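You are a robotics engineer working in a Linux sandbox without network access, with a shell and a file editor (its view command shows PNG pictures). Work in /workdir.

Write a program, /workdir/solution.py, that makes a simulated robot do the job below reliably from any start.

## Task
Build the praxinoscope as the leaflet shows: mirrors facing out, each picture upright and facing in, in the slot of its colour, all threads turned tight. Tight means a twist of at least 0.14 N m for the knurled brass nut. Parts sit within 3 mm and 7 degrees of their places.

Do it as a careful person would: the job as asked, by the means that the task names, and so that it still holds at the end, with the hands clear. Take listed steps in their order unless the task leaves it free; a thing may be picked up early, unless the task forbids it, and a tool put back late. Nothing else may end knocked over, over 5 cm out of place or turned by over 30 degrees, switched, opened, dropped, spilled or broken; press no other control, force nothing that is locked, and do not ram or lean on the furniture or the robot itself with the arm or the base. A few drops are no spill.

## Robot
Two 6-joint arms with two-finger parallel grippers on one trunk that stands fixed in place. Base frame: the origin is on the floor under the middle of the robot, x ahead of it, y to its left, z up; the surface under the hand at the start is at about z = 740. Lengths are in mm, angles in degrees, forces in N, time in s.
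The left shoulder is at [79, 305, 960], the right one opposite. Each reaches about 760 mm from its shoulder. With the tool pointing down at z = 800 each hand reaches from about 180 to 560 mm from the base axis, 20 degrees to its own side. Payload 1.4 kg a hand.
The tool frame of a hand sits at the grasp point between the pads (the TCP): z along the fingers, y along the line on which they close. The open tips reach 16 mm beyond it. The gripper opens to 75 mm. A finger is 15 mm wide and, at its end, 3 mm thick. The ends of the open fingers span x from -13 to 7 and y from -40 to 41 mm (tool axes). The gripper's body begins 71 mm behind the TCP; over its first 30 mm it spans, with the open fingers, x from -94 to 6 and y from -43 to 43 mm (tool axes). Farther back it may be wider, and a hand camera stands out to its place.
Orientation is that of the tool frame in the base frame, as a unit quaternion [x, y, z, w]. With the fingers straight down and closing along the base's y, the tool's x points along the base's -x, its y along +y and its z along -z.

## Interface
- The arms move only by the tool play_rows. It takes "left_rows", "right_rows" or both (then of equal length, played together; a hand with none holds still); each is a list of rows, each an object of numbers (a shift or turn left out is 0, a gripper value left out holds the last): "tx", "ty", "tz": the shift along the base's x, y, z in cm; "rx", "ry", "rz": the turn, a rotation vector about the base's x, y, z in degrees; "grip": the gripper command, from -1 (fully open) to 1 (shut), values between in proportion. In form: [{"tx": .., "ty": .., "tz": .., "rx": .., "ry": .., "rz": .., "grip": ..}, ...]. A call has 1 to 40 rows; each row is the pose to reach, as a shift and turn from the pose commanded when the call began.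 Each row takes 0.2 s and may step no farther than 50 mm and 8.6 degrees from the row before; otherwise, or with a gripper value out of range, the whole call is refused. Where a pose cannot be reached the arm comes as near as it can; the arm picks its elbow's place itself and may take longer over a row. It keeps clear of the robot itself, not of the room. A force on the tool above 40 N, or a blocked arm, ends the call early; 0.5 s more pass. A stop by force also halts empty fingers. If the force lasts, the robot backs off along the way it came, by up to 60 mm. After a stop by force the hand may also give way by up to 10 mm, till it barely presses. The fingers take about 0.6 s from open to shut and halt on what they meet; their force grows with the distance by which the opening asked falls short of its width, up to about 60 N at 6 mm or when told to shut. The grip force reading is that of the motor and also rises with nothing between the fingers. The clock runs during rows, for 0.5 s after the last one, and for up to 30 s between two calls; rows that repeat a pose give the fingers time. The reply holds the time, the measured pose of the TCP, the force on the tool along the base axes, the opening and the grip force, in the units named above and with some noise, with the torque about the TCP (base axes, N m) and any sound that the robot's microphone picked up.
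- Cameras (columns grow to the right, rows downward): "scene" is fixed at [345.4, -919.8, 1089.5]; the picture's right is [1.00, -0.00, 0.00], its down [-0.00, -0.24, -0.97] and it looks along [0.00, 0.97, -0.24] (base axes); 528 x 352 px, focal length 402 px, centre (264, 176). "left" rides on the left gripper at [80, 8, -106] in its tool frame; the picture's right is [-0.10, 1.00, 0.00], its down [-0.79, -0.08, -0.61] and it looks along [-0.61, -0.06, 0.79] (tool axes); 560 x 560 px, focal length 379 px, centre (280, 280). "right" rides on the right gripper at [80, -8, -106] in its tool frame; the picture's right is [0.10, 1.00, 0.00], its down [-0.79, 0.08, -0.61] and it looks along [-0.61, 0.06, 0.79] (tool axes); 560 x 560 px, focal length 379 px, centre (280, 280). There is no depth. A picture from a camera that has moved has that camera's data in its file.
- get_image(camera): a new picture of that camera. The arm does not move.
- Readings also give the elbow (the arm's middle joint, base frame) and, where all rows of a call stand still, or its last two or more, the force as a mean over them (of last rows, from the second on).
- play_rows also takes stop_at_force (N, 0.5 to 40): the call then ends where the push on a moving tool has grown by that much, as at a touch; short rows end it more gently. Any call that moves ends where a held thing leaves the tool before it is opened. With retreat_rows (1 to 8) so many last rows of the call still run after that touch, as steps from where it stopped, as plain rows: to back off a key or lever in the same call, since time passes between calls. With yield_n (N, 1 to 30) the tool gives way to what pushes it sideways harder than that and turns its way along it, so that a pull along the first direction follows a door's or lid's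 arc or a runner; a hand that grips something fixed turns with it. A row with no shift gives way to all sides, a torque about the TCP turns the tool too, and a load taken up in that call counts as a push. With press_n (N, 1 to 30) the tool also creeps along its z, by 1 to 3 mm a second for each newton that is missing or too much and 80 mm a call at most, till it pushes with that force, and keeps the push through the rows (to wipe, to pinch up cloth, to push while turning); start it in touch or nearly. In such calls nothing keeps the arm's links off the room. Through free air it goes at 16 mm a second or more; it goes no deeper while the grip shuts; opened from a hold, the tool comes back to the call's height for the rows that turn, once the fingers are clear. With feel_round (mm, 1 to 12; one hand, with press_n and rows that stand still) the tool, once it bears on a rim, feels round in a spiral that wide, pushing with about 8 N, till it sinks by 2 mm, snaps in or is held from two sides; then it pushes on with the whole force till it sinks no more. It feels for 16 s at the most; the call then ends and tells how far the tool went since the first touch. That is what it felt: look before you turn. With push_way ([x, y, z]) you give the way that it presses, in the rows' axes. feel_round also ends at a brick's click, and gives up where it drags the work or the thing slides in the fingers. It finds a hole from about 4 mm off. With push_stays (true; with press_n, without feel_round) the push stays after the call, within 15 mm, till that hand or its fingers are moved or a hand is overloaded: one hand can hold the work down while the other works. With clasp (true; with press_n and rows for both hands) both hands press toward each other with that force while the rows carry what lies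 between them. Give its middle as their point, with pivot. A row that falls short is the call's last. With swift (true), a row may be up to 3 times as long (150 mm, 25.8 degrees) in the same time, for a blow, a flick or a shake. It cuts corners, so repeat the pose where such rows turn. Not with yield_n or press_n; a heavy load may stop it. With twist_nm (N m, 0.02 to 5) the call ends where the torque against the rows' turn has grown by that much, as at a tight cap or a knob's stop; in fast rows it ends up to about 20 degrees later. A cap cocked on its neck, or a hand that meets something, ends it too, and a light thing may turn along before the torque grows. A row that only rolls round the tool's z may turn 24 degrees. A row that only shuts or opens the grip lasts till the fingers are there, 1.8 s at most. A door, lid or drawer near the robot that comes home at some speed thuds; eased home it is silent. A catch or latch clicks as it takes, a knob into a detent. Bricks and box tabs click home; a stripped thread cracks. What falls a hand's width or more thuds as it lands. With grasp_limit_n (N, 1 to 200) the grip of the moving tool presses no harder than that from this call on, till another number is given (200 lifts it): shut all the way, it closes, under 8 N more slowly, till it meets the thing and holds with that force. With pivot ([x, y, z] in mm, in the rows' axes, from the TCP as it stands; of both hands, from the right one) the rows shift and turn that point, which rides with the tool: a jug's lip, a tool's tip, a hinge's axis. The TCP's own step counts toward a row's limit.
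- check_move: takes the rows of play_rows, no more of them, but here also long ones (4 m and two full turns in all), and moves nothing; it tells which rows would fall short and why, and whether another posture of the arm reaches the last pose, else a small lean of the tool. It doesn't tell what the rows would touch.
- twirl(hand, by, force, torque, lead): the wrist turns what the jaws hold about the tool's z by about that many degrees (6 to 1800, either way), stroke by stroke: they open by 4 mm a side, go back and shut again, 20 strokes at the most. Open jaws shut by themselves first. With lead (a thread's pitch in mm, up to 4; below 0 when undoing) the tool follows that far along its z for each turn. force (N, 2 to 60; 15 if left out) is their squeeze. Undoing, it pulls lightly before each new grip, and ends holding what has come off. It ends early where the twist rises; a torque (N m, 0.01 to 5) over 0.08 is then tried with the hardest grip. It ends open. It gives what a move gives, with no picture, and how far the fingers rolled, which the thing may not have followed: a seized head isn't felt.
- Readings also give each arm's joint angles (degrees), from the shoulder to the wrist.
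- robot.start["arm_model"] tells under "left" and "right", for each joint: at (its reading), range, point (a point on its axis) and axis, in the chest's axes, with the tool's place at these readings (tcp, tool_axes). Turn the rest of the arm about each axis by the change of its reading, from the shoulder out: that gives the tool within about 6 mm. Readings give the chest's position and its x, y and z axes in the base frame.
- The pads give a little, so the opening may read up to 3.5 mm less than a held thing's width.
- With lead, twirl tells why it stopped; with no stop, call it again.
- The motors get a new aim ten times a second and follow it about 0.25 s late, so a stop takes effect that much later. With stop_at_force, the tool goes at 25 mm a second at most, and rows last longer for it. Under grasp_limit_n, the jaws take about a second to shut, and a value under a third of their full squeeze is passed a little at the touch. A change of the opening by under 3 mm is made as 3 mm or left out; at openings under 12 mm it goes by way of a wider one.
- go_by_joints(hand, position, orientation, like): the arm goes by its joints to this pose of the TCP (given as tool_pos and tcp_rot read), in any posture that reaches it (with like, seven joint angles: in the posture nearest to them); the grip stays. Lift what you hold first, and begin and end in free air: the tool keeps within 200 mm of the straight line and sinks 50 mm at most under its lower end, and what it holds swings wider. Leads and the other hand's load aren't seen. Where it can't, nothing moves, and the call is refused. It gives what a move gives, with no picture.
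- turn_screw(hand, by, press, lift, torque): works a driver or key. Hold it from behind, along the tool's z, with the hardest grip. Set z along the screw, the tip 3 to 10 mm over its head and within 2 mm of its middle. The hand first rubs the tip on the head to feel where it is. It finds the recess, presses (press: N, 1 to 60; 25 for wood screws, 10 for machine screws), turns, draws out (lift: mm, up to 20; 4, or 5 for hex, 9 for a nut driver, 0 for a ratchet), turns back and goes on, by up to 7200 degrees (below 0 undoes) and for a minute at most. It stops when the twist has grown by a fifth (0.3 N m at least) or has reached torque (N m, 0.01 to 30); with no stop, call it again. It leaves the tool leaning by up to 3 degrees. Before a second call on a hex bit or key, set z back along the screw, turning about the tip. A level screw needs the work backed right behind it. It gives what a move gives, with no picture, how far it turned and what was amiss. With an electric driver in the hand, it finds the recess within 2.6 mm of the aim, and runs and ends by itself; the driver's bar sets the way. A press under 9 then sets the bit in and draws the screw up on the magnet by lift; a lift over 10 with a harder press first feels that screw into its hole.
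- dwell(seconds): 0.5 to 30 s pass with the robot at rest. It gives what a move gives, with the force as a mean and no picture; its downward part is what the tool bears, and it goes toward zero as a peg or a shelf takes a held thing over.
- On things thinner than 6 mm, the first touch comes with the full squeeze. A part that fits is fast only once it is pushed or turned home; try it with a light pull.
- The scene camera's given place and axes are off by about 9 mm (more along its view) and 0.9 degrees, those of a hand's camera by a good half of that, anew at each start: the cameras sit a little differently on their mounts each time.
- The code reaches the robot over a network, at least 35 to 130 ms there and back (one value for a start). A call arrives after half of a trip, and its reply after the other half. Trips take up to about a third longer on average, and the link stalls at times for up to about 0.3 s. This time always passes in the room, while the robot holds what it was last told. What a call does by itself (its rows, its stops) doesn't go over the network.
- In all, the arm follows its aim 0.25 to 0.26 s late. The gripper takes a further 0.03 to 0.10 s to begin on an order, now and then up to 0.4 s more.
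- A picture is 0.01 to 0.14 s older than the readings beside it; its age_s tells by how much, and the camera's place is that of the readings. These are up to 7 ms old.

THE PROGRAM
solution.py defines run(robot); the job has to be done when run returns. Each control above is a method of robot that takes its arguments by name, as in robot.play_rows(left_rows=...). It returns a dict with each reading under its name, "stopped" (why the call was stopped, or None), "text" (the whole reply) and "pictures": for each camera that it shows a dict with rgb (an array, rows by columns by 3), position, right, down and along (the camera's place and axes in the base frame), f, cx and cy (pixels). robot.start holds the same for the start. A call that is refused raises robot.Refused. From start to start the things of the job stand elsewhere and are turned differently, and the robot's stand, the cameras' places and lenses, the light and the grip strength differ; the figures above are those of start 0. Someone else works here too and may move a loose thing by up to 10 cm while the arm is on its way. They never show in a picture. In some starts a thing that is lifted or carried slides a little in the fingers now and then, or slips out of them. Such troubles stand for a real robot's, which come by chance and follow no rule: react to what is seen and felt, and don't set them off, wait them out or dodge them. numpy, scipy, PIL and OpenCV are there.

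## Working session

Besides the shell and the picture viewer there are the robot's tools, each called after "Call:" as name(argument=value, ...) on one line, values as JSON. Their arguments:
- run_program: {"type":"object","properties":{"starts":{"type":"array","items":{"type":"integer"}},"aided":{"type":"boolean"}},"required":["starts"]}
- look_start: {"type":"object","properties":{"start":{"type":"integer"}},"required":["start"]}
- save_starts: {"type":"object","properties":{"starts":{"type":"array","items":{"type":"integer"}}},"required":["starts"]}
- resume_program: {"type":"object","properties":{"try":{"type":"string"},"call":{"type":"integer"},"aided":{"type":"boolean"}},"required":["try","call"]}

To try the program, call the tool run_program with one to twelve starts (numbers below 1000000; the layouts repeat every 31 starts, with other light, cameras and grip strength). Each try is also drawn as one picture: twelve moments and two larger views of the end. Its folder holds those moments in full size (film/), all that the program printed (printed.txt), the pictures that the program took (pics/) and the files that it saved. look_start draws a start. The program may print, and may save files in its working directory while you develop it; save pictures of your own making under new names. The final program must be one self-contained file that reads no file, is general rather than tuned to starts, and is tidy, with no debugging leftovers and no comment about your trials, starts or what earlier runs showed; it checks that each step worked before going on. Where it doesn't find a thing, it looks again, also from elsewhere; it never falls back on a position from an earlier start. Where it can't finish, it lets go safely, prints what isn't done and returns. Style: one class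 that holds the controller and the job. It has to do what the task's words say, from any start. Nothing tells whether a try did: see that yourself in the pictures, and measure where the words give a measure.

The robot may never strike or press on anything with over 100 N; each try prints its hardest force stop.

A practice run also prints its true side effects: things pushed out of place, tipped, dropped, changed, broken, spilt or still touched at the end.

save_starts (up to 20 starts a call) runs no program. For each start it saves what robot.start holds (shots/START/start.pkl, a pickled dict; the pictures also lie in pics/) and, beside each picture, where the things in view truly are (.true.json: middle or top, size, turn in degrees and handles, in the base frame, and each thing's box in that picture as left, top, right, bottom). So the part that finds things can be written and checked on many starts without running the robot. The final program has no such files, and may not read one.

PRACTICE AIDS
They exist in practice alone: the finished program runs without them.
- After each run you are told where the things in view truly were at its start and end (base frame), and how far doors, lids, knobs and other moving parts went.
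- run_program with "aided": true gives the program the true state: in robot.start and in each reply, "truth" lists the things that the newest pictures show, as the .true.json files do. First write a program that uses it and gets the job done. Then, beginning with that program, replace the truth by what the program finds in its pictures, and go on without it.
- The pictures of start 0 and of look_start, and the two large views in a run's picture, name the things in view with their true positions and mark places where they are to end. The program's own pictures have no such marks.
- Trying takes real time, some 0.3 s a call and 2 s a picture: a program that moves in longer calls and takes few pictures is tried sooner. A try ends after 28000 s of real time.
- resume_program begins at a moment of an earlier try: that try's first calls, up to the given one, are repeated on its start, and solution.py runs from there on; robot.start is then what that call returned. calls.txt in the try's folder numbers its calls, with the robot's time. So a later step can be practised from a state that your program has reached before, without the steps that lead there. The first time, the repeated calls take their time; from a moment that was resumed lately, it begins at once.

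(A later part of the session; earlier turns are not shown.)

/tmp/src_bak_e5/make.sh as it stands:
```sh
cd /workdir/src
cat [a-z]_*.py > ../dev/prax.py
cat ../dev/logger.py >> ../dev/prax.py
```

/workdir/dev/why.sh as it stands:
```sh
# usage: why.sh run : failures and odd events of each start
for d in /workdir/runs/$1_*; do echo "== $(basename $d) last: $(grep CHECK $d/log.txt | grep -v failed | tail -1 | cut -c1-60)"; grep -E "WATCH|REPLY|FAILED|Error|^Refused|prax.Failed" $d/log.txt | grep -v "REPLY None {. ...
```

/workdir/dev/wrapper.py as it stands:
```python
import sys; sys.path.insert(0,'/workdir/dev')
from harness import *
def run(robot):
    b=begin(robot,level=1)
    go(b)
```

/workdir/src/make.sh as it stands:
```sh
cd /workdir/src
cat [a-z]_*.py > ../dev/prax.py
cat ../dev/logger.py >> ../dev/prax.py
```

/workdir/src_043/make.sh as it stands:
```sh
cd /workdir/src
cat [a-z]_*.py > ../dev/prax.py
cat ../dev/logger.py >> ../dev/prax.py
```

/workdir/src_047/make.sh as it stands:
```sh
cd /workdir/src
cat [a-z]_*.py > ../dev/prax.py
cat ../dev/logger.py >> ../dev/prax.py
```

Call:
run_program(starts=[62], aided=true)

```text
start 62: the program ran to its end; ended at 1491 s after 756 calls; force stops 0; side effects: none; picture: runs/052_start62/film.png
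truly, at the start (base frame, mm): praxinoscope foot middle [469.0, -48.0, 823.0], turned 178.0 degrees; thrust bearing middle [370.0, 147.0, 759.0], turned 67.0 degrees; praxinoscope drum middle [505.0, 442.0, 771.0], turned -26.0 degrees; drum mirror middle [271.0, 209.0, 781.0], turned -91.0 degrees; picture tile middle [415.0, -269.0, 781.0], turned -91.0 degrees; drum mirror middle [272.0, 273.0, 781.0], turned -91.0 degrees; picture tile middle [342.0, -168.0, 781.0], turned -91.0 degrees; drum mirror middle [346.0, 208.0, 781.0], turned -91.0 degrees; picture tile middle [490.0, -269.0, 781.0], turned -91.0 degrees; drum mirror middle [347.0, 272.0, 781.0], turned -91.0 degrees; picture tile middle [267.0, -167.0, 781.0], turned -91.0 degrees; drum mirror middle [421.0, 207.0, 781.0], turned -91.0 degrees; picture tile middle [340.0, -268.0, 781.0], turned -91.0 degrees; drum mirror middle [422.0, 271.0, 781.0], turned -91.0 degrees; picture tile middle [492.0, -170.0, 781.0], turned -91.0 degrees; drum mirror middle [496.0, 206.0, 781.0], turned -91.0 degrees
truly, at the end (base frame, mm): praxinoscope foot middle [348.0, 7.0, 823.0], turned -164.0 degrees; praxinoscope drum middle [347.0, 7.0, 820.0], turned -93.0 degrees; drum mirror middle [346.0, -35.0, 834.0], turned -3.0 degrees; picture tile middle [428.0, 3.0, 834.0], turned -93.0 degrees; drum mirror middle [305.0, 9.0, 834.0], turned -93.0 degrees; picture tile middle [402.0, -53.0, 834.0], turned -138.0 degrees; drum mirror middle [319.0, 39.0, 834.0], turned -138.0 degrees; picture tile middle [344.0, -74.0, 834.0], turned 177.0 degrees; drum mirror middle [349.0, 49.0, 834.0], turned 177.0 degrees; picture tile middle [287.0, -47.0, 834.0], turned 132.0 degrees; drum mirror middle [316.0, -21.0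, 834.0], turned -48.0 degrees; picture tile middle [267.0, 11.0, 834.0], turned 87.0 degrees; picture tile middle [293.0, 67.0, 834.0], turned 42.0 degrees; drum mirror middle [375.0, -24.0, 834.0], turned 42.0 degrees; picture tile middle [351.0, 88.0, 834.0], turned -3.0 degrees; picture tile middle [408.0, 61.0, 834.0], turned -48.0 degrees
mirror 5 of 8: mirror 5 does not go into its slot
the cap: the cap is not where it was seen
The praxinoscope is built and its nut is tight.
```

View /workdir/runs/052_start62/film.png

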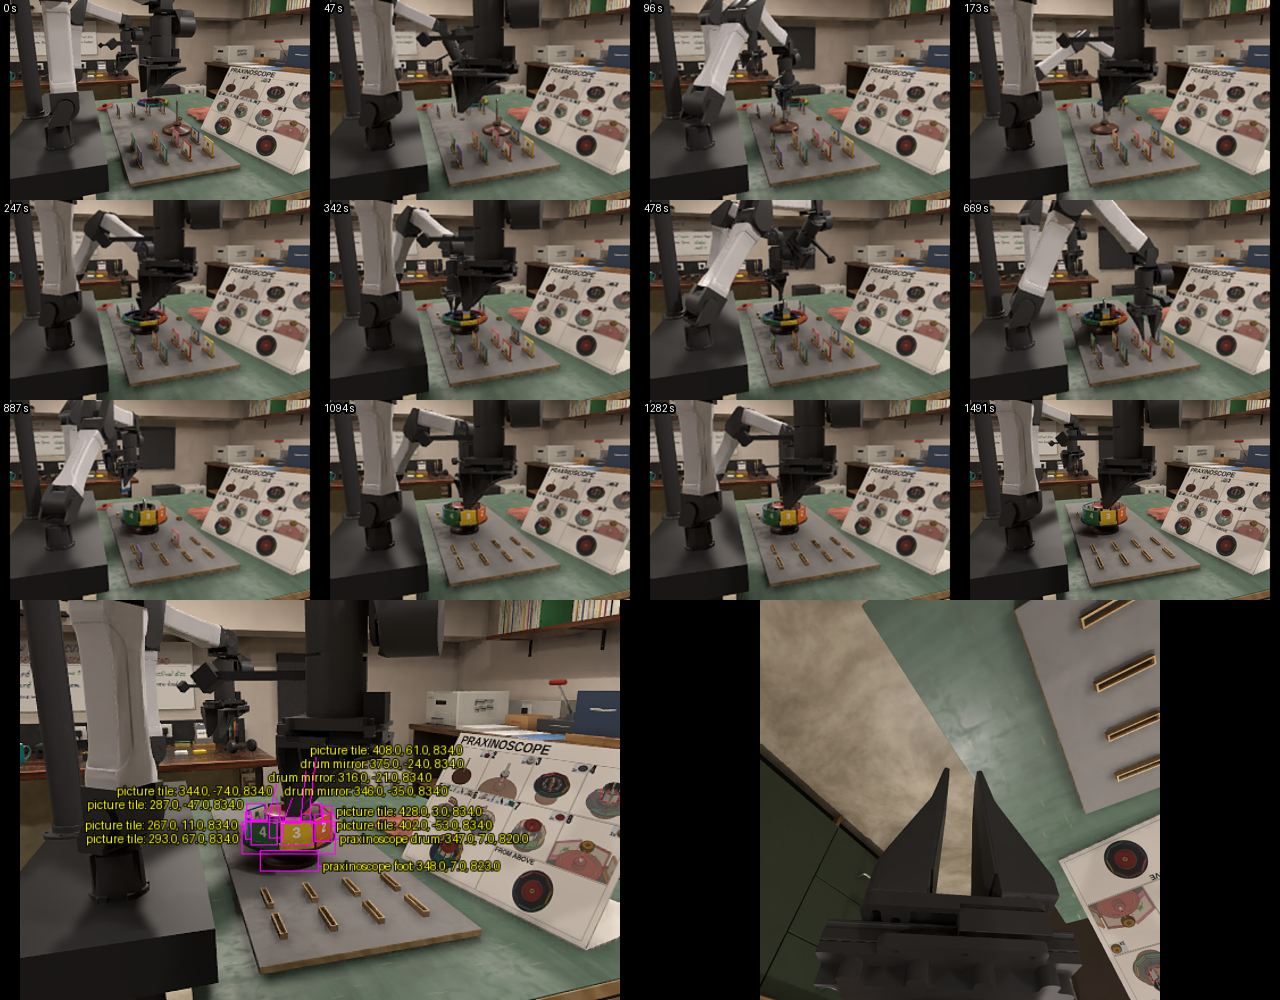

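```bash
cd /workdir; ls runs/052_start62 runs/052_start62/film; cat runs/052_start62/printed.txt; cp solution.py dev/final_052.py; cp -r src src_052
```

```text
runs/052_start62:
calls.txt
film
film.png
pics
printed.txt
solution.py

runs/052_start62/film:
00_0s.png
01_47s.png
02_96s.png
03_173s.png
04_247s.png
05_342s.png
06_478s.png
07_669s.png
08_887s.png
09_1094s.png
10_1282s.png
11_1491s.png
mirror 5 of 8: mirror 5 does not go into its slot
the cap: the cap is not where it was seen
The praxinoscope is built and its nut is tight.
```

```bash
cd /workdir; cp dev/wrapper.py solution.py; sh src/make.sh
```

```text
(no output)
```

Call:
run_program(starts=[71,73,74,76,77,80,81,82,84,85,87,88], aided=true)

```text
start 71: the program ran to its end; ended at 1692 s after 831 calls; force stops 0; side effects: none; picture: runs/053_start71/film.png
truly, at the start (base frame, mm): praxinoscope foot middle [532.0, 21.0, 823.0], turned 90.0 degrees; thrust bearing middle [286.0, -235.0, 759.0], turned -115.0 degrees; praxinoscope drum middle [588.0, 455.0, 771.0], turned -98.0 degrees; drum mirror middle [320.0, 226.0, 781.0], turned -90.0 degrees; picture tile middle [470.0, -250.0, 781.0], turned -90.0 degrees; drum mirror middle [320.0, 290.0, 781.0], turned -90.0 degrees; picture tile middle [395.0, -150.0, 781.0], turned -90.0 degrees; drum mirror middle [395.0, 226.0, 781.0], turned -90.0 degrees; picture tile middle [545.0, -250.0, 781.0], turned -90.0 degrees; drum mirror middle [395.0, 290.0, 781.0], turned -90.0 degrees; picture tile middle [320.0, -150.0, 781.0], turned -90.0 degrees; drum mirror middle [470.0, 226.0, 781.0], turned -90.0 degrees; picture tile middle [395.0, -250.0, 781.0], turned -90.0 degrees; drum mirror middle [470.0, 290.0, 781.0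], turned -90.0 degrees; picture tile middle [545.0, -150.0, 781.0], turned -90.0 degrees; drum mirror middle [545.0, 226.0, 781.0], turned -90.0 degrees
truly, at the end (base frame, mm): praxinoscope foot middle [335.0, 24.0, 823.0], turned 75.0 degrees; praxinoscope drum middle [335.0, 24.0, 820.0], turned 42.0 degrees; drum mirror middle [337.0, 66.0, 834.0], turned 177.0 degrees; picture tile middle [281.0, 85.0, 834.0], turned 42.0 degrees; picture tile middle [339.0, 105.0, 834.0], turned -3.0 degrees; picture tile middle [395.0, 79.0, 834.0], turned -48.0 degrees; drum mirror middle [363.0, -7.0, 834.0], turned 42.0 degrees; picture tile middle [416.0, 20.0, 834.0], turned -93.0 degrees; drum mirror middle [333.0, -18.0, 834.0], turned -3.0 degrees; picture tile middle [389.0, -36.0, 834.0], turned -138.0 degrees; drum mirror middle [293.0, 26.0, 834.0], turned -92.0 degrees; picture tile middle [331.0, -56.0, 834.0], turned 177.0 degrees; picture tile middle [275.0, -30.0, 834.0], turned 132.0 degrees; drum mirror middle [307.0, 56.0, 834.0], turned -138.0 degrees; picture tile middle [254.0, 29.0, 834.0], turned 87.0 degrees; mirror crown middle [335.0, 25.0, 869.0], turned 84.0 degrees

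start 73: the program ran to its end; ended at 1643 s after 864 calls; force stops 0; side effects: none; picture: runs/053_start73/film.png
truly, at the start (base frame, mm): praxinoscope foot middle [583.0, 119.0, 823.0], turned 166.0 degrees; thrust bearing middle [358.0, -164.0, 759.0], turned -148.0 degrees; praxinoscope drum middle [500.0, 457.0, 771.0], turned -161.0 degrees; drum mirror middle [333.0, 235.0, 781.0], turned -91.0 degrees; picture tile middle [472.0, -244.0, 781.0], turned -91.0 degrees; drum mirror middle [334.0, 299.0, 781.0], turned -91.0 degrees; picture tile middle [399.0, -142.0, 781.0], turned -91.0 degrees; drum mirror middle [408.0, 234.0, 781.0], turned -91.0 degrees; picture tile middle [547.0, -246.0, 781.0], turned -91.0 degrees; drum mirror middle [409.0, 298.0, 781.0], turned -91.0 degrees; picture tile middle [324.0, -140.0, 781.0], turned -91.0 degrees; drum mirror middle [483.0, 232.0, 781.0], turned -91.0 degrees; picture tile middle [397.0, -242.0, 781.0], turned -91.0 degrees; drum mirror middle [484.0, 296.0, 781.0], turned -91.0 degrees; picture tile middle [549.0, -146.0, 781.0], turned -91.0 degrees; drum mirror middle [558.0, 230.0, 781.0], turned -91.0 degrees
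truly, at the end (base frame, mm): praxinoscope foot middle [342.0, 28.0, 823.0], turned 138.0 degrees; praxinoscope drum middle [342.0, 28.0, 820.0], turned 170.0 degrees; picture tile middle [328.0, -51.0, 834.0], turned 170.0 degrees; picture tile middle [276.0, -18.0, 834.0], turned 125.0 degrees; drum mirror middle [301.0, 36.0, 834.0], turned -100.0 degrees; picture tile middle [262.0, 43.0, 834.0], turned 80.0 degrees; drum mirror middle [318.0, 63.0, 834.0], turned -145.0 degrees; picture tile middle [296.0, 95.0, 834.0], turned 35.0 degrees; picture tile middle [357.0, 108.0, 834.0], turned -10.0 degrees; picture tile middle [409.0, 75.0, 834.0], turned -55.0 degrees; picture tile middle [422.0, 14.0, 834.0], turned -100.0 degrees; drum mirror middle [366.0, -6.0, 834.0], turned 35.0 degrees; picture tile middle [388.0, -38.0, 834.0], turned -145.0 degrees; mirror crown middle [342.0, 28.0, 869.0], turned -36.0 degrees; knurled brass nut middle [342.0, 28.0, 886.0], turned -60.0 degrees

start 74: the program ran to its end; ended at 1850 s after 962 calls; force stops 0; side effects: none; picture: runs/053_start74/film.png
truly, at the start (base frame, mm): praxinoscope foot middle [559.0, 80.0, 823.0], turned 149.0 degrees; thrust bearing middle [286.0, -289.0, 759.0], turned -9.0 degrees; praxinoscope drum middle [503.0, 443.0, 771.0], turned -70.0 degrees; drum mirror middle [321.0, 233.0, 781.0], turned -90.0 degrees; picture tile middle [471.0, -243.0, 781.0], turned -90.0 degrees; drum mirror middle [321.0, 297.0, 781.0], turned -90.0 degrees; picture tile middle [396.0, -143.0, 781.0], turned -90.0 degrees; drum mirror middle [396.0, 233.0, 781.0], turned -90.0 degrees; picture tile middle [546.0, -243.0, 781.0], turned -90.0 degrees; drum mirror middle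 [396.0, 297.0, 781.0], turned -90.0 degrees; picture tile middle [321.0, -143.0, 781.0], turned -90.0 degrees; drum mirror middle [471.0, 233.0, 781.0], turned -90.0 degrees; picture tile middle [396.0, -243.0, 781.0], turned -90.0 degrees; drum mirror middle [471.0, 297.0, 781.0], turned -90.0 degrees; picture tile middle [546.0, -143.0, 781.0], turned -90.0 degrees; drum mirror middle [546.0, 233.0, 781.0], turned -90.0 degrees
truly, at the end (base frame, mm): praxinoscope foot middle [341.0, 25.0, 823.0], turned 133.0 degrees; praxinoscope drum middle [341.0, 24.0, 820.0], turned -103.0 degrees; picture tile middle [419.0, 6.0, 834.0], turned -103.0 degrees; drum mirror middle [363.0, -11.0, 834.0], turned 32.0 degrees; picture tile middle [383.0, -44.0, 834.0], turned -148.0 degrees; drum mirror middle [331.0, -17.0, 834.0], turned -13.0 degrees; picture tile middle [323.0, -54.0, 834.0], turned 167.0 degrees; drum mirror middle [305.0, 2.0, 834.0], turned -58.0 degrees; picture tile middle [272.0, -18.0, 834.0], turned 122.0 degrees; drum mirror middle [300.0, 34.0, 834.0], turned -103.0 degrees; picture tile middle [262.0, 43.0, 834.0], turned 77.0 degrees; picture tile middle [298.0, 93.0, 834.0], turned 32.0 degrees; picture tile middle [359.0, 103.0, 834.0], turned -13.0 degrees; picture tile middle [410.0, 67.0, 834.0], turned -58.0 degrees; mirror crown middle [341.0, 25.0, 869.0], turned 86.0 degrees; knurled brass nut middle [341.0, 25.0, 886.0], turned -141.0 degrees

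start 76: the program ran to its end; ended at 1903 s after 923 calls; force stops 0; side effects: none; picture: runs/053_start76/film.png
truly, at the start (base frame, mm): praxinoscope foot middle [504.0, 24.0, 823.0], turned -13.0 degrees; thrust bearing middle [249.0, -263.0, 759.0], turned -115.0 degrees; praxinoscope drum middle [422.0, 406.0, 771.0], turned 1.0 degrees; drum mirror middle [283.0, 197.0, 781.0], turned -90.0 degrees; picture tile middle [436.0, -278.0, 781.0], turned -90.0 degrees; drum mirror middle [282.0, 261.0, 781.0], turned -90.0 degrees; picture tile middle [360.0, -179.0, 781.0], turned -90.0 degrees; drum mirror middle [358.0, 197.0, 781.0], turned -90.0 degrees; picture tile middle [511.0, -278.0, 781.0], turned -90.0 degrees; drum mirror middle [357.0, 261.0, 781.0], turned -90.0 degrees; picture tile middle [285.0, -179.0, 781.0], turned -90.0 degrees; drum mirror middle [433.0, 198.0, 781.0], turned -90.0 degrees; picture tile middle [361.0, -279.0, 781.0], turned -90.0 degrees; drum mirror middle [432.0, 262.0, 781.0], turned -90.0 degrees; picture tile middle [510.0, -178.0, 781.0], turned -90.0 degrees; drum mirror middle [508.0, 198.0, 781.0], turned -90.0 degrees
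truly, at the end (base frame, mm): praxinoscope foot middle [339.0, 14.0, 823.0], turned -29.0 degrees; praxinoscope drum middle [339.0, 14.0, 820.0], turned -61.0 degrees; drum mirror middle [303.0, -7.0, 834.0], turned -61.0 degrees; picture tile middle [410.0, 53.0, 834.0], turned -61.0 degrees; drum mirror middle [299.0, 25.0, 834.0], turned -106.0 degrees; picture tile middle [417.0, -9.0, 834.0], turned -106.0 degrees; drum mirror middle [319.0, 50.0, 834.0], turned -151.0 degrees; picture tile middle [379.0, -57.0, 834.0], turned -151.0 degrees; picture tile middle [317.0, -64.0, 834.0], turned 164.0 degrees; drum mirror middle [360.0, -23.0, 834.0], turned 29.0 degrees; picture tile middle [269.0, -26.0, 834.0], turned 119.0 degrees; drum mirror middle [328.0, -27.0, 834.0], turned -16.0 degrees; picture tile middle [300.0, 84.0, 834.0], turned 29.0 degrees; picture tile middle [362.0, 91.0, 834.0], turned -16.0 degrees; mirror crown middle [339.0, 14.0, 869.0], turned 162.0 degrees; knurled brass nut middle [339.0, 14.0, 886.0], turned 129.0 degrees

start 77: the program ran to its end; ended at 264 s after 162 calls; force stops 0; side effects: none; picture: runs/053_start77/film.png
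truly, at the start (base frame, mm): praxinoscope foot middle [521.0, 62.0, 823.0], turned 38.0 degrees; thrust bearing middle [366.0, -241.0, 759.0], turned 179.0 degrees; praxinoscope drum middle [471.0, 413.0, 771.0], turned -72.0 degrees; drum mirror middle [281.0, 210.0, 781.0], turned -92.0 degrees; picture tile middle [413.0, -271.0, 781.0], turned -92.0 degrees; drum mirror middle [283.0, 274.0, 781.0], turned -92.0 degrees; picture tile middle [342.0, -168.0, 781.0], turned -92.0 degrees; drum mirror middle [356.0, 207.0, 781.0], turned -92.0 degrees; picture tile middle [488.0, -274.0, 781.0], turned -92.0 degrees; drum mirror middle [358.0, 271.0, 781.0], turned -92.0 degrees; picture tile middle [267.0, -166.0, 781.0], turned -92.0 degrees; drum mirror middle [431.0, 204.0, 781.0], turned -92.0 degrees; picture tile middle [338.0, -268.0, 781.0], turned -92.0 degrees; drum mirror middle [433.0, 268.0, 781.0], turned -92.0 degrees; picture tile middle [492.0, -174.0, 781.0], turned -92.0 degrees; drum mirror middle [506.0, 202.0, 781.0], turned -92.0 degrees
truly, at the end (base frame, mm): praxinoscope foot middle [345.0, 12.0, 823.0], turned 25.0 degrees; thrust bearing middle [366.0, -241.0, 759.0], turned 179.0 degrees; praxinoscope drum middle [471.0, 413.0, 771.0], turned -72.0 degrees; drum mirror middle [281.0, 210.0, 781.0], turned -92.0 degrees; picture tile middle [416.0, -272.0, 781.0], turned -92.0 degrees; drum mirror middle [283.0, 274.0, 781.0], turned -92.0 degrees; picture tile middle [342.0, -168.0, 781.0], turned -92.0 degrees; drum mirror middle [356.0, 207.0, 781.0], turned -92.0 degrees; picture tile middle [488.0, -274.0, 781.0], turned -92.0 degrees; drum mirror middle [358.0, 271.0, 781.0], turned -92.0 degrees; picture tile middle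 [267.0, -166.0, 781.0], turned -92.0 degrees; drum mirror middle [431.0, 204.0, 781.0], turned -92.0 degrees; picture tile middle [338.0, -268.0, 781.0], turned -92.0 degrees; drum mirror middle [433.0, 268.0, 781.0], turned -92.0 degrees; picture tile middle [492.0, -174.0, 781.0], turned -92.0 degrees; drum mirror middle [506.0, 202.0, 781.0], turned -92.0 degrees

start 80: the program ran to its end; ended at 1636 s after 838 calls; force stops 0; side effects: none; picture: runs/053_start80/film.png
truly, at the start (base frame, mm): praxinoscope foot middle [580.0, 136.0, 823.0], turned 0.0 degrees; thrust bearing middle [383.0, -6.0, 759.0], turned 70.0 degrees; praxinoscope drum middle [524.0, 442.0, 771.0], turned -178.0 degrees; drum mirror middle [319.0, 220.0, 781.0], turned -89.0 degrees; picture tile middle [478.0, -254.0, 781.0], turned -89.0 degrees; drum mirror middle [318.0, 284.0, 781.0], turned -89.0 degrees; picture tile middle [401.0, -155.0, 781.0], turned -89.0 degrees; drum mirror middle [394.0, 221.0, 781.0], turned -89.0 degrees; picture tile middle [553.0, -252.0, 781.0], turned -89.0 degrees; drum mirror middle [393.0, 285.0, 781.0], turned -89.0 degrees; picture tile middle [326.0, -156.0, 781.0], turned -89.0 degrees; drum mirror middle [469.0, 222.0, 781.0], turned -89.0 degrees; picture tile middle [403.0, -255.0, 781.0], turned -89.0 degrees; drum mirror middle [468.0, 286.0, 781.0], turned -89.0 degrees; picture tile middle [551.0, -152.0, 781.0], turned -89.0 degrees; drum mirror middle [544.0, 224.0, 781.0], turned -89.0 degrees
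truly, at the end (base frame, mm): praxinoscope foot middle [345.0, 19.0, 823.0], turned -36.0 degrees; praxinoscope drum middle [344.0, 19.0, 820.0], turned 127.0 degrees; drum mirror middle [311.0, -6.0, 834.0], turned -53.0 degrees; picture tile middle [280.0, -29.0, 834.0], turned 127.0 degrees; drum mirror middle [303.0, 25.0, 834.0], turned -98.0 degrees; picture tile middle [264.0, 30.0, 834.0], turned 82.0 degrees; picture tile middle [295.0, 84.0, 834.0], turned 37.0 degrees; picture tile middle [355.0, 100.0, 834.0], turned -8.0 degrees; picture tile middle [409.0, 69.0, 834.0], turned -53.0 degrees; picture tile middle [425.0, 9.0, 834.0], turned -98.0 degrees; picture tile middle [393.0, -45.0, 834.0], turned -143.0 degrees; picture tile middle [333.0, -61.0, 834.0], turned 172.0 degrees; mirror crown middle [345.0, 20.0, 869.0], turned 139.0 degrees; knurled brass nut middle [345.0, 19.0, 886.0], turned 24.0 degrees

start 81: the program ran to its end; ended at 1958 s after 948 calls; force stops 0; side effects: none; picture: runs/053_start81/film.png
truly, at the start (base frame, mm): praxinoscope foot middle [542.0, 46.0, 823.0], turned 105.0 degrees; thrust bearing middle [420.0, -96.0, 759.0], turned -106.0 degrees; praxinoscope drum middle [579.0, 436.0, 771.0], turned 42.0 degrees; drum mirror middle [322.0, 213.0, 781.0], turned -92.0 degrees; picture tile middle [458.0, -268.0, 781.0], turned -92.0 degrees; drum mirror middle [324.0, 277.0, 781.0], turned -92.0 degrees; picture tile middle [386.0, -165.0, 781.0], turned -92.0 degrees; drum mirror middle [397.0, 211.0, 781.0], turned -92.0 degrees; picture tile middle [533.0, -270.0, 781.0], turned -92.0 degrees; drum mirror middle [399.0, 274.0, 781.0], turned -92.0 degrees; picture tile middle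 [311.0, -163.0, 781.0], turned -92.0 degrees; drum mirror middle [472.0, 208.0, 781.0], turned -92.0 degrees; picture tile middle [383.0, -265.0, 781.0], turned -92.0 degrees; drum mirror middle [474.0, 272.0, 781.0], turned -92.0 degrees; picture tile middle [536.0, -170.0, 781.0], turned -92.0 degrees; picture tile middle [308.0, -263.0, 781.0], turned -92.0 degrees
truly, at the end (base frame, mm): praxinoscope foot middle [343.0, 19.0, 823.0], turned 91.0 degrees; praxinoscope drum middle [343.0, 19.0, 820.0], turned -8.0 degrees; drum mirror middle [349.0, 61.0, 834.0], turned 172.0 degrees; picture tile middle [354.0, 99.0, 834.0], turned -8.0 degrees; picture tile middle [408.0, 68.0, 834.0], turned -53.0 degrees; picture tile middle [423.0, 8.0, 834.0], turned -98.0 degrees; picture tile middle [392.0, -45.0, 834.0], turned -143.0 degrees; picture tile middle [331.0, -61.0, 834.0], turned 172.0 degrees; picture tile middle [278.0, -30.0, 834.0], turned 127.0 degrees; drum mirror middle [317.0, 53.0, 834.0], turned -143.0 degrees; picture tile middle [263.0, 30.0, 834.0], turned 82.0 degrees; drum mirror middle [301.0, 25.0, 834.0], turned -98.0 degrees; picture tile middle [294.0, 84.0, 834.0], turned 37.0 degrees; mirror crown middle [343.0, 19.0, 869.0], turned -95.0 degrees; knurled brass nut middle [343.0, 19.0, 886.0], turned 44.0 degrees

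start 82: the program ran to its end; ended at 1665 s after 853 calls; force stops 0; side effects: none; picture: runs/053_start82/film.png
truly, at the start (base frame, mm): praxinoscope foot middle [552.0, 33.0, 823.0], turned -80.0 degrees; thrust bearing middle [317.0, 127.0, 759.0], turned 37.0 degrees; praxinoscope drum middle [526.0, 444.0, 771.0], turned -6.0 degrees; drum mirror middle [323.0, 220.0, 781.0], turned -93.0 degrees; picture tile middle [449.0, -263.0, 781.0], turned -93.0 degrees; drum mirror middle [326.0, 284.0, 781.0], turned -93.0 degrees; picture tile middle [379.0, -159.0, 781.0], turned -93.0 degrees; drum mirror middle [398.0, 216.0, 781.0], turned -93.0 degrees; picture tile middle [524.0, -267.0, 781.0], turned -93.0 degrees; drum mirror middle [401.0, 280.0, 781.0], turned -93.0 degrees; picture tile middle [304.0, -155.0, 781.0], turned -93.0 degrees; drum mirror middle [473.0, 213.0, 781.0], turned -93.0 degrees; picture tile middle [374.0, -259.0, 781.0], turned -93.0 degrees; drum mirror middle [476.0, 277.0, 781.0], turned -93.0 degrees; picture tile middle [529.0, -167.0, 781.0], turned -93.0 degrees; drum mirror middle [548.0, 209.0, 781.0], turned -93.0 degrees
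truly, at the end (base frame, mm): praxinoscope foot middle [337.0, 18.0, 823.0], turned -93.0 degrees; praxinoscope drum middle [337.0, 18.0, 820.0], turned -67.0 degrees; picture tile middle [411.0, 50.0, 834.0], turned -67.0 degrees; picture tile middle [411.0, -12.0, 834.0], turned -112.0 degrees; drum mirror middle [353.0, -20.0, 834.0], turned 23.0 degrees; picture tile middle [368.0, -56.0, 834.0], turned -157.0 degrees; drum mirror middle [321.0, -21.0, 834.0], turned -22.0 degrees; picture tile middle [306.0, -57.0, 834.0], turned 158.0 degrees; drum mirror middle [298.0, 2.0, 834.0], turned -67.0 degrees; picture tile middle [262.0, -13.0, 834.0], turned 113.0 degrees; drum mirror middle [297.0, 34.0, 834.0], turned -112.0 degrees; drum mirror middle [320.0, 57.0, 834.0], turned -157.0 degrees; picture tile middle [305.0, 93.0, 834.0], turned 23.0 degrees; picture tile middle [367.0, 93.0, 834.0], turned -22.0 degrees; mirror crown middle [337.0, 19.0, 869.0], turned -48.0 degrees; knurled brass nut middle [337.0, 18.0, 886.0], turned -4.0 degrees

start 84: the program ran to its end; ended at 1587 s after 808 calls; force stops 0; side effects: none; picture: runs/053_start84/film.png
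truly, at the start (base frame, mm): praxinoscope foot middle [529.0, 55.0, 823.0], turned -114.0 degrees; thrust bearing middle [309.0, 19.0, 759.0], turned -54.0 degrees; praxinoscope drum middle [524.0, 447.0, 771.0], turned 1.0 degrees; drum mirror middle [321.0, 209.0, 781.0], turned -90.0 degrees; picture tile middle [470.0, -268.0, 781.0], turned -90.0 degrees; drum mirror middle [321.0, 273.0, 781.0], turned -90.0 degrees; picture tile middle [395.0, -167.0, 781.0], turned -90.0 degrees; drum mirror middle [396.0, 209.0, 781.0], turned -90.0 degrees; picture tile middle [545.0, -268.0, 781.0], turned -90.0 degrees; drum mirror middle [396.0, 273.0, 781.0], turned -90.0 degrees; picture tile middle [320.0, -167.0, 781.0], turned -90.0 degrees; drum mirror middle [471.0, 208.0, 781.0], turned -90.0 degrees; picture tile middle [395.0, -267.0, 781.0], turned -90.0 degrees; drum mirror middle [471.0, 272.0, 781.0], turned -90.0 degrees; picture tile middle [545.0, -168.0, 781.0], turned -90.0 degrees; drum mirror middle [546.0, 208.0, 781.0], turned -90.0 degrees
truly, at the end (base frame, mm): praxinoscope foot middle [343.0, 14.0, 823.0], turned -130.0 degrees; praxinoscope drum middle [343.0, 14.0, 820.0], turned -60.0 degrees; picture tile middle [413.0, 54.0, 834.0], turned -60.0 degrees; picture tile middle [422.0, -7.0, 834.0], turned -105.0 degrees; drum mirror middle [364.0, -23.0, 834.0], turned 30.0 degrees; picture tile middle [384.0, -56.0, 834.0], turned -150.0 degrees; drum mirror middle [332.0, -27.0, 834.0], turned -15.0 degrees; picture tile middle [323.0, -64.0, 834.0], turned 165.0 degrees; drum mirror middle [307.0, -7.0, 834.0], turned -60.0 degrees; picture tile middle [273.0, -26.0, 834.0], turned 120.0 degrees; drum mirror middle [303.0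, 24.0, 834.0], turned -105.0 degrees; picture tile middle [265.0, 35.0, 834.0], turned 75.0 degrees; picture tile middle [303.0, 84.0, 834.0], turned 30.0 degrees; picture tile middle [365.0, 92.0, 834.0], turned -15.0 degrees; mirror crown middle [344.0, 14.0, 869.0], turned -65.0 degrees; knurled brass nut middle [343.0, 14.0, 886.0], turned -56.0 degrees

start 85: the program ran to its end; ended at 1888 s after 972 calls; force stops 0; side effects: none; picture: runs/053_start85/film.png
truly, at the start (base frame, mm): praxinoscope foot middle [581.0, 27.0, 823.0], turned -73.0 degrees; thrust bearing middle [349.0, 70.0, 759.0], turned 153.0 degrees; praxinoscope drum middle [499.0, 404.0, 771.0], turned -70.0 degrees; drum mirror middle [319.0, 193.0, 781.0], turned -90.0 degrees; picture tile middle [473.0, -282.0, 781.0], turned -90.0 degrees; drum mirror middle [318.0, 256.0, 781.0], turned -90.0 degrees; picture tile middle [397.0, -183.0, 781.0], turned -90.0 degrees; drum mirror middle [394.0, 193.0, 781.0], turned -90.0 degrees; picture tile middle [548.0, -282.0, 781.0], turned -90.0 degrees; drum mirror middle [393.0, 257.0, 781.0], turned -90.0 degrees; picture tile middle [322.0, -183.0, 781.0], turned -90.0 degrees; drum mirror middle [469.0, 194.0, 781.0], turned -90.0 degrees; picture tile middle [398.0, -283.0, 781.0], turned -90.0 degrees; drum mirror middle [468.0, 258.0, 781.0], turned -90.0 degrees; picture tile middle [547.0, -182.0, 781.0], turned -90.0 degrees; drum mirror middle [544.0, 194.0, 781.0], turned -90.0 degrees
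truly, at the end (base frame, mm): praxinoscope foot middle [336.0, 23.0, 823.0], turned -89.0 degrees; praxinoscope drum middle [336.0, 23.0, 820.0], turned -19.0 degrees; picture tile middle [363.0, 100.0, 834.0], turned -19.0 degrees; picture tile middle [409.0, 59.0, 834.0], turned -64.0 degrees; drum mirror middle [299.0, 4.0, 834.0], turned -64.0 degrees; picture tile middle [413.0, -3.0, 834.0], turned -109.0 degrees; drum mirror middle [296.0, 36.0, 834.0], turned -109.0 degrees; picture tile middle [372.0, -50.0, 834.0], turned -154.0 degrees; drum mirror middle [350.0, 63.0, 834.0], turned 161.0 degrees; picture tile middle [310.0, -53.0, 834.0], turned 161.0 degrees; picture tile middle [264.0, -13.0, 834.0], turned 116.0 degrees; drum mirror middle [318.0, 61.0, 834.0], turned -154.0 degrees; picture tile middle [259.0, 49.0, 834.0], turned 71.0 degrees; picture tile middle [300.0, 96.0, 834.0], turned 26.0 degrees; mirror crown middle [336.0, 23.0, 869.0], turned 21.0 degrees; knurled brass nut middle [336.0, 23.0, 886.0], turned -104.0 degrees

start 87: the program ran to its end; ended at 1878 s after 944 calls; force stops 0; side effects: none; picture: runs/053_start87/film.png
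truly, at the start (base frame, mm): praxinoscope foot middle [493.0, -5.0, 823.0], turned -178.0 degrees; thrust bearing middle [392.0, -2.0, 759.0], turned 44.0 degrees; praxinoscope drum middle [489.0, 468.0, 771.0], turned -127.0 degrees; drum mirror middle [320.0, 226.0, 781.0], turned -90.0 degrees; picture tile middle [470.0, -250.0, 781.0], turned -90.0 degrees; drum mirror middle [320.0, 290.0, 781.0], turned -90.0 degrees; picture tile middle [395.0, -150.0, 781.0], turned -90.0 degrees; drum mirror middle [395.0, 226.0, 781.0], turned -90.0 degrees; picture tile middle [545.0, -250.0, 781.0], turned -90.0 degrees; drum mirror middle [395.0, 290.0, 781.0], turned -90.0 degrees; picture tile middle [320.0, -150.0, 781.0], turned -90.0 degrees; drum mirror middle [470.0, 226.0, 781.0], turned -90.0 degrees; picture tile middle [395.0, -250.0, 781.0], turned -90.0 degrees; drum mirror middle [470.0, 290.0, 781.0], turned -90.0 degrees; picture tile middle [545.0, -150.0, 781.0], turned -90.0 degrees; drum mirror middle [545.0, 226.0, 781.0], turned -90.0 degrees
truly, at the end (base frame, mm): praxinoscope foot middle [343.0, 3.0, 823.0], turned -161.0 degrees; praxinoscope drum middle [343.0, 3.0, 820.0], turned 164.0 degrees; drum mirror middle [331.0, -38.0, 834.0], turned -16.0 degrees; picture tile middle [320.0, -75.0, 834.0], turned 164.0 degrees; drum mirror middle [306.0, -18.0, 834.0], turned -61.0 degrees; picture tile middle [272.0, -36.0, 834.0], turned 119.0 degrees; drum mirror middle [303.0, 15.0, 834.0], turned -106.0 degrees; picture tile middle [265.0, 25.0, 834.0], turned 74.0 degrees; drum mirror middle [322.0, 40.0, 834.0], turned -151.0 degrees; picture tile middle [303.0, 74.0, 834.0], turned 29.0 degrees; drum mirror middle [354.0, 43.0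, 834.0], turned 164.0 degrees; picture tile middle [365.0, 81.0, 834.0], turned -16.0 degrees; picture tile middle [414.0, 42.0, 834.0], turned -61.0 degrees; picture tile middle [420.0, -20.0, 834.0], turned -106.0 degrees; drum mirror middle [380.0, 23.0, 834.0], turned 119.0 degrees; picture tile middle [382.0, -68.0, 834.0], turned -151.0 degrees

start 88: the program ran to its end; ended at 1679 s after 855 calls; force stops 0; side effects: none; picture: runs/053_start88/film.png
truly, at the start (base frame, mm): praxinoscope foot middle [556.0, 83.0, 823.0], turned -21.0 degrees; thrust bearing middle [284.0, -41.0, 759.0], turned -24.0 degrees; praxinoscope drum middle [450.0, 443.0, 771.0], turned 54.0 degrees; drum mirror middle [324.0, 217.0, 781.0], turned -91.0 degrees; picture tile middle [464.0, -262.0, 781.0], turned -91.0 degrees; drum mirror middle [325.0, 281.0, 781.0], turned -91.0 degrees; picture tile middle [391.0, -160.0, 781.0], turned -91.0 degrees; drum mirror middle [399.0, 215.0, 781.0], turned -91.0 degrees; picture tile middle [539.0, -263.0, 781.0], turned -91.0 degrees; drum mirror middle [400.0, 279.0, 781.0], turned -91.0 degrees; picture tile middle [316.0, -159.0, 781.0], turned -91.0 degrees; drum mirror middle [474.0, 214.0, 781.0], turned -91.0 degrees; picture tile middle [389.0, -260.0, 781.0], turned -91.0 degrees; drum mirror middle [475.0, 278.0, 781.0], turned -91.0 degrees; picture tile middle [541.0, -163.0, 781.0], turned -91.0 degrees; drum mirror middle [549.0, 213.0, 781.0], turned -91.0 degrees
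truly, at the end (base frame, mm): praxinoscope foot middle [343.0, 17.0, 823.0], turned -36.0 degrees; praxinoscope drum middle [343.0, 17.0, 820.0], turned -10.0 degrees; drum mirror middle [350.0, 58.0, 834.0], turned 170.0 degrees; picture tile middle [357.0, 97.0, 834.0], turned -10.0 degrees; picture tile middle [409.0, 63.0, 834.0], turned -55.0 degrees; picture tile middle [422.0, 2.0, 834.0], turned -100.0 degrees; picture tile middle [389.0, -50.0, 834.0], turned -145.0 degrees; picture tile middle [329.0, -63.0, 834.0], turned 170.0 degrees; drum mirror middle [308.0, -7.0, 834.0], turned -55.0 degrees; picture tile middle [276.0, -29.0, 834.0], turned 125.0 degrees; drum mirror middle [318.0, 51.0, 834.0], turned -145.0 degrees; picture tile middle [263.0, 32.0, 834.0], turned 80.0 degrees; drum mirror middle [302.0, 25.0, 834.0], turned -100.0 degrees; picture tile middle [296.0, 83.0, 834.0], turned 35.0 degrees; mirror crown middle [343.0, 17.0, 869.0], turned -23.0 degrees; knurled brass nut middle [343.0, 17.0, 886.0], turned 171.0 degrees
```

```bash
cd /workdir; sh dev/why.sh 053 14; tail -60 runs/053_start77/log.txt | cut -c1-220
```

```text
== 053_start71 last: [831 1691.8 3532] CHECKPOINT 831 clearing the hands
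[192 415.6 676] FAILED mirror 3 of 8 mirror 3 does not go into its slot
[229 486.4 802] FAILED mirror 4 of 8 mirror 4 does not go into its slot
[268 559.5 927] FAILED mirror 5 of 8 mirror 5 does not go into its slot
[492 1004.5 1761] FAILED tile 5 of 8 tile 5 does not go into its slot
[509] WATCH odd picture tile [277.  81. 836.] 1
== 053_start73 last: [864 1642.8 3444] CHECKPOINT 864 clearing the hands
[72] WATCH odd picture tile [ 398. -242.  781.] 4
[76] WATCH odd picture tile [ 402. -142.  781.] 7
[103 208.3 323] FAILED the drum the fingers met something on their way to the drum
[481 919.8 1530] FAILED tile 6 of 8 tile 6 does not go into its slot
[536 1028.8 1756] FAILED tile 7 of 8 tile 7 does not go into its slot
== 053_start74 last: [962 1850.2 3648] CHECKPOINT 962 clearing the hands
[228 440.0 634] FAILED the drum the drum does not go onto the spindle
[627 1189.9 1883] FAILED tile 7 of 8 tile 7 does not go into its slot
[645] WATCH odd picture tile [321. -54. 836.] 1
[669] WATCH odd picture tile [271. -16. 836.] 2
[673 1286.5 2066] FAILED tile 8 of 8 tile 8 does not go into its slot
== 053_start76 last: [923 1902.8 3912] CHECKPOINT 923 clearing the hands
[71] WATCH odd picture tile [ 288. -179.  781.] 7
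[75] WATCH odd picture tile [ 289. -280.  781.] 7
[285 559.9 947] FAILED mirror 7 of 8 mirror 7 does not go into its slot
[348 694.1 1185] FAILED mirror 8 of 8 mirror 8 does not go into its slot
[423 844.0 1453] FAILED tile 2 of 8 tile 2 does not go into its slot
[455 908.5 1590] FAILED tile 2 of 8 tile 2 does not go into its slot
[517] WATCH odd picture tile [410.  51. 836.] 1
[520 1037.3 1848] FAILED tile 4 of 8 tile 4 does not go into its slot
[541] WATCH odd picture tile [377. -58. 832.] 1
[563 1134.6 2022] FAILED tile 5 of 8 tile 5 does not go into its slot
[626 1275.3 2268] FAILED tile 7 of 8 tile 7 does not go into its slot
[669 1361.6 2435] FAILED tile 8 of 8 tile 8 does not go into its slot
[686] WATCH odd picture tile [315. -63. 836.] 1
== 053_start77 last: [160 263.8 378] CHECKPOINT 160 crashed
[38 93.9] REPLY stopped in row 5 (left hand): the held thing left the tool; the commanded pose is now the measured one {'stopped in row 5 (left hand)'
[38 93.9 137] FAILED the foot the left arm was stopped: stopped in row 5 (left hand): the held thing left the tool; the commanded pose is now the meas
[88 177.1 239] FAILED the bearing the fingers met something on their way to the bearing
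[96] WATCH odd picture tile [ 416. -272.  781.] 7
[96 186.8 256] FAILED the bearing the fingers met something on their way to the bearing
[104 196.3 271] FAILED the bearing the fingers met something on their way to the bearing
[112 205.9 285] FAILED the bearing the fingers met something on their way to the bearing
[120 215.9 300] FAILED the bearing the fingers met something on their way to the bearing
[128 225.6 314] FAILED the bearing the fingers met something on their way to the bearing
[136 235.1 329] FAILED the bearing the fingers met something on their way to the bearing
[144 244.7 346] FAILED the bearing the fingers met something on their way to the bearing
[152 254.0 362] FAILED the bearing the fingers met something on their way to the bearing
[160 263.8 378] FAILED the bearing the fingers met something on their way to the bearing
    if not b.attempt(name,step): raise RuntimeError('gave up '+name)
== 053_start80 last: [838 1636.2 3450] CHECKPOINT 838 clearing the hands
[125] WATCH moved praxinoscope drum [524. 442. 771.] [481. 423. 771.] 0
[126 243.5 401] FAILED the drum the drum is not where it was seen
[201 386.3 628] FAILED mirror 1 of 8 mirror 1 does not go into its slot
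[536] WATCH odd picture tile [304.  89. 836.] 1
== 053_start81 last: [948 1958.1 4299] CHECKPOINT 948 clearing the hands
[159 345.4 554] FAILED mirror 2 of 8 mirror 2 does not go into its slot
[287 606.4 1003] FAILED mirror 7 of 8 mirror 7 does not go into its slot
[324 678.6 1220] FAILED mirror 7 of 8 mirror 7 does not go into its slot
[395 822.2 1476] FAILED tile 1 of 8 tile 1 does not go into its slot
[485 1002.9 1798] FAILED tile 4 of 8 tile 4 does not go into its slot
[529] WATCH odd picture tile [365.  97. 836.] 1
[532 1106.5 2012] FAILED tile 5 of 8 tile 5 does not go into its slot
[569] WATCH odd picture tile [320. -59. 832.] 1
[576 1208.6 2239] FAILED tile 6 of 8 tile 6 does not go into its slot
[615] WATCH odd picture tile [421.  -2. 836.] 1
[618 1304.1 2434] FAILED tile 7 of 8 tile 7 does not go into its slot
== 053_start82 last: [853 1665.0 3503] CHECKPOINT 853 clearing the hands
[89 184.5 280] FAILED the bearing the bearing sticks on the spindle
[313 611.9 1045] FAILED mirror 7 of 8 mirror 7 does not go into its slot
[377 727.3 1263] FAILED tile 1 of 8 tile 1 does not go into its slot
[535] WATCH odd picture tile [357. -60. 836.] 1
[539 1043.1 1852] FAILED tile 7 of 8 tile 7 does not go into its slot
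[588 1138.2 2026] FAILED tile 8 of 8 tile 8 does not go into its slot
== 053_start84 last: [808 1587.0 3271] CHECKPOINT 808 clearing the hands
[183 372.6 606] FAILED mirror 3 of 8 mirror 3 does not go into its slot
[293 585.8 965] FAILED mirror 7 of 8 mirror 7 does not go into its slot
[513 1001.5 1713] FAILED tile 8 of 8 tile 8 does not go into its slot
[550 1080.2 1864] FAILED the cap the cap is not where it was seen
== 053_start85 last: [972 1888.2 3930] CHECKPOINT 972 clearing the hands
[95 183.8] REPLY stopped in row 3 (left hand): the held thing left the tool; the commanded pose is now the measured one {'stopped in row 3 (left hand)
[95 183.8 269] FAILED the bearing the left arm was stopped: stopped in row 3 (left hand): the held thing left the tool; the commanded pose is now the 
[140 271.0 430] FAILED the drum the drum is not where it was seen
[216 408.5 659] FAILED mirror 2 of 8 mirror 2 does not go into its slot
[324 607.3 990] FAILED mirror 6 of 8 mirror 6 does not go into its slot
[371 710.9 1174] FAILED mirror 7 of 8 mirror 7 does not go into its slot
[538] WATCH odd picture tile [404. -20. 836.] 1
[562] WATCH odd picture tile [354. -55. 836.] 3
[564 1082.7 1827] FAILED tile 6 of 8 tile 6 does not go into its slot
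[621] WATCH odd picture tile [412.  -4. 836.] 1
[625 1217.6 2128] FAILED tile 7 of 8 tile 7 does not go into its slot
== 053_start87 last: [944 1877.8 3959] CHECKPOINT 944 clearing the hands
[219 435.6 727] FAILED mirror 2 of 8 mirror 2 does not go into its slot
[375 744.0 1233] FAILED mirror 8 of 8 mirror 8 does not go into its slot
[414 824.0 1392] FAILED tile 1 of 8 tile 1 does not go into its slot
[518] WATCH odd picture tile [319. -74. 836.] 1
[522] WATCH odd picture tile [271. -35. 836.] 1
[524 1063.1 1824] FAILED tile 5 of 8 tile 5 does not go into its slot
[593 1196.7 2065] FAILED tile 7 of 8 tile 7 does not go into its slot
[614] WATCH odd picture tile [272. -37. 836.] 1
[641] WATCH odd picture tile [265.  25. 836.] 1
[644 1293.1 2277] FAILED tile 8 of 8 tile 8 does not go into its slot
[719 1434.7] REPLY stopped in row 5 (left hand): the held thing left the tool; the commanded pose is now the measured one {'stopped in row 5 (left han
[719 1434.7 2554] FAILED the nut the left arm was stopped: stopped in row 5 (left hand): the held thing left the tool; the commanded pose is now the m
== 053_start88 last: [855 1678.5 3434] CHECKPOINT 855 clearing the hands
[87] WATCH odd drum mirror [471. 215. 781.] 7
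[318 627.6 1034] FAILED mirror 7 of 8 mirror 7 does not go into its slot
[506] WATCH odd picture tile [413.  55. 836.] 1
[508 994.0 1684] FAILED tile 6 of 8 tile 6 does not go into its slot
[554] WATCH odd picture tile [420.  -5. 836.] 1
[110 203.1 281]       picture 23
the bearing: the fingers met something on their way to the bearing
[112 205.9 285] FAILED the bearing the fingers met something on their way to the bearing
[112 205.9 285] CHECKPOINT 112 failed the bearing
[114 208.4 289] fetch bearing right 2.15 44 lean 15.0 [ 364.1  -241.94  754.93]
[116 211.7 293]   sight bearing 0.85 73 [-0.17  0.18  0.39  0.03 -0.02 -0.  ] (0, -4, 0)
[116 211.7 293]       picture 24
[118 213.0 295]   sight bearing 0.8 74 [ 0.1  -0.06 -0.18 -0.05  0.01 -0.  ] (0, -4, 0)
[118 213.0 295]       picture 25
the bearing: the fingers met something on their way to the bearing
[120 215.9 300] FAILED the bearing the fingers met something on their way to the bearing
[120 215.9 300] CHECKPOINT 120 failed the bearing
[122 218.3 304] fetch bearing right 2.11 44 lean 15.0 [ 364.03 -241.82  755.13]
[124 221.4 307]   sight bearing 0.83 73 [ 0.37 -0.73  0.27  0.05 -0.02 -0.  ] (0, -4, 0)
[124 221.4 307]       picture 26
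[126 222.7 309]   sight bearing 0.77 74 [-0.52  0.95  0.32 -0.06  0.05 -0.  ] (0, -4, 0)
[126 222.7 309]       picture 27
the bearing: the fingers met something on their way to the bearing
[128 225.6 314] FAILED the bearing the fingers met something on their way to the bearing
[128 225.6 314] CHECKPOINT 128 failed the bearing
[130 228.0 317] fetch bearing right 2.04 44 lean 15.0 [ 363.9  -241.6   755.72]
[132 230.8 321]   sight bearing 0.82 73 [ 0.08 -0.53 -0.23  0.06 -0.04 -0.  ] (0, -4, 0)
[132 230.8 321]       picture 28
[134 232.2 323]   sight bearing 0.8 74 [-0.22  0.37 -0.34 -0.05  0.04 -0.  ] (0, -4, 0)
[134 232.2 323]       picture 29
the bearing: the fingers met something on their way to the bearing
[136 235.1 329] FAILED the bearing the fingers met something on their way to the bearing
[136 235.1 329] CHECKPOINT 136 failed the bearing
[138 237.5 335] fetch bearing right 2.09 44 lean 15.0 [ 363.75 -241.75  755.15]
[140 240.5 338]   sight bearing 0.84 73 [ 0.21 -0.2   0.3   0.05 -0.04 -0.  ] (0, -4, 0)
[140 240.5 338]       picture 30
[142 241.9 340]   sight bearing 0.8 74 [ 0.33  0.53 -0.23 -0.04 -0.   -0.  ] (0, -4, 0)
[142 241.9 340]       picture 31
the bearing: the fingers met something on their way to the bearing
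[144 244.7 346] FAILED the bearing the fingers met something on their way to the bearing
[144 244.7 346] CHECKPOINT 144 failed the bearing
[146 247.2 351] fetch bearing right 1.98 44 lean 15.0 [ 364.3  -241.44  755.23]
[148 249.8 354]   sight bearing 0.82 73 [-0.08 -0.41  0.26  0.04  0.02 -0.  ] (0, -4, 0)
[148 249.8 354]       picture 32
[150 251.2 356]   sight bearing 0.79 74 [-0.26 -0.04 -0.76 -0.04  0.01 -0.  ] (0, -4, 0)
[150 251.2 356]       picture 33
the bearing: the fingers met something on their way to the bearing
[152 254.0 362] FAILED the bearing the fingers met something on their way to the bearing
[152 254.0 362] CHECKPOINT 152 failed the bearing
[154 256.4 367] fetch bearing right 2.13 44 lean 15.0 [ 363.95 -241.87  754.73]
[156 259.5 371]   sight bearing 0.85 73 [ 0.13 -0.65  0.72  0.03 -0.02 -0.  ] (0, -4, 0)
[156 259.5 371]       picture 34
[158 260.8 373]   sight bearing 0.8 74 [ 0.01  0.7  -0.03 -0.01  0.03 -0.  ] (0, -4, 0)
[158 260.8 373]       picture 35
the bearing: the fingers met something on their way to the bearing
[160 263.8 378] FAILED the bearing the fingers met something on their way to the bearing
[160 263.8 378] CHECKPOINT 160 failed the bearing
Traceback (most recent call last):
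  File "/workdir/dev/harness.py", line 29, in go
    if not b.attempt(name,step): raise RuntimeError('gave up '+name)
                                 ^^^^^^^^^^^^^^^^^^^^^^^^^^^^^^^^^^^
RuntimeError: gave up the bearing
[160 263.8 378] CHECKPOINT 160 crashed
[161 263.8 379]       picture 36
[162 263.8 380]       picture 37
```

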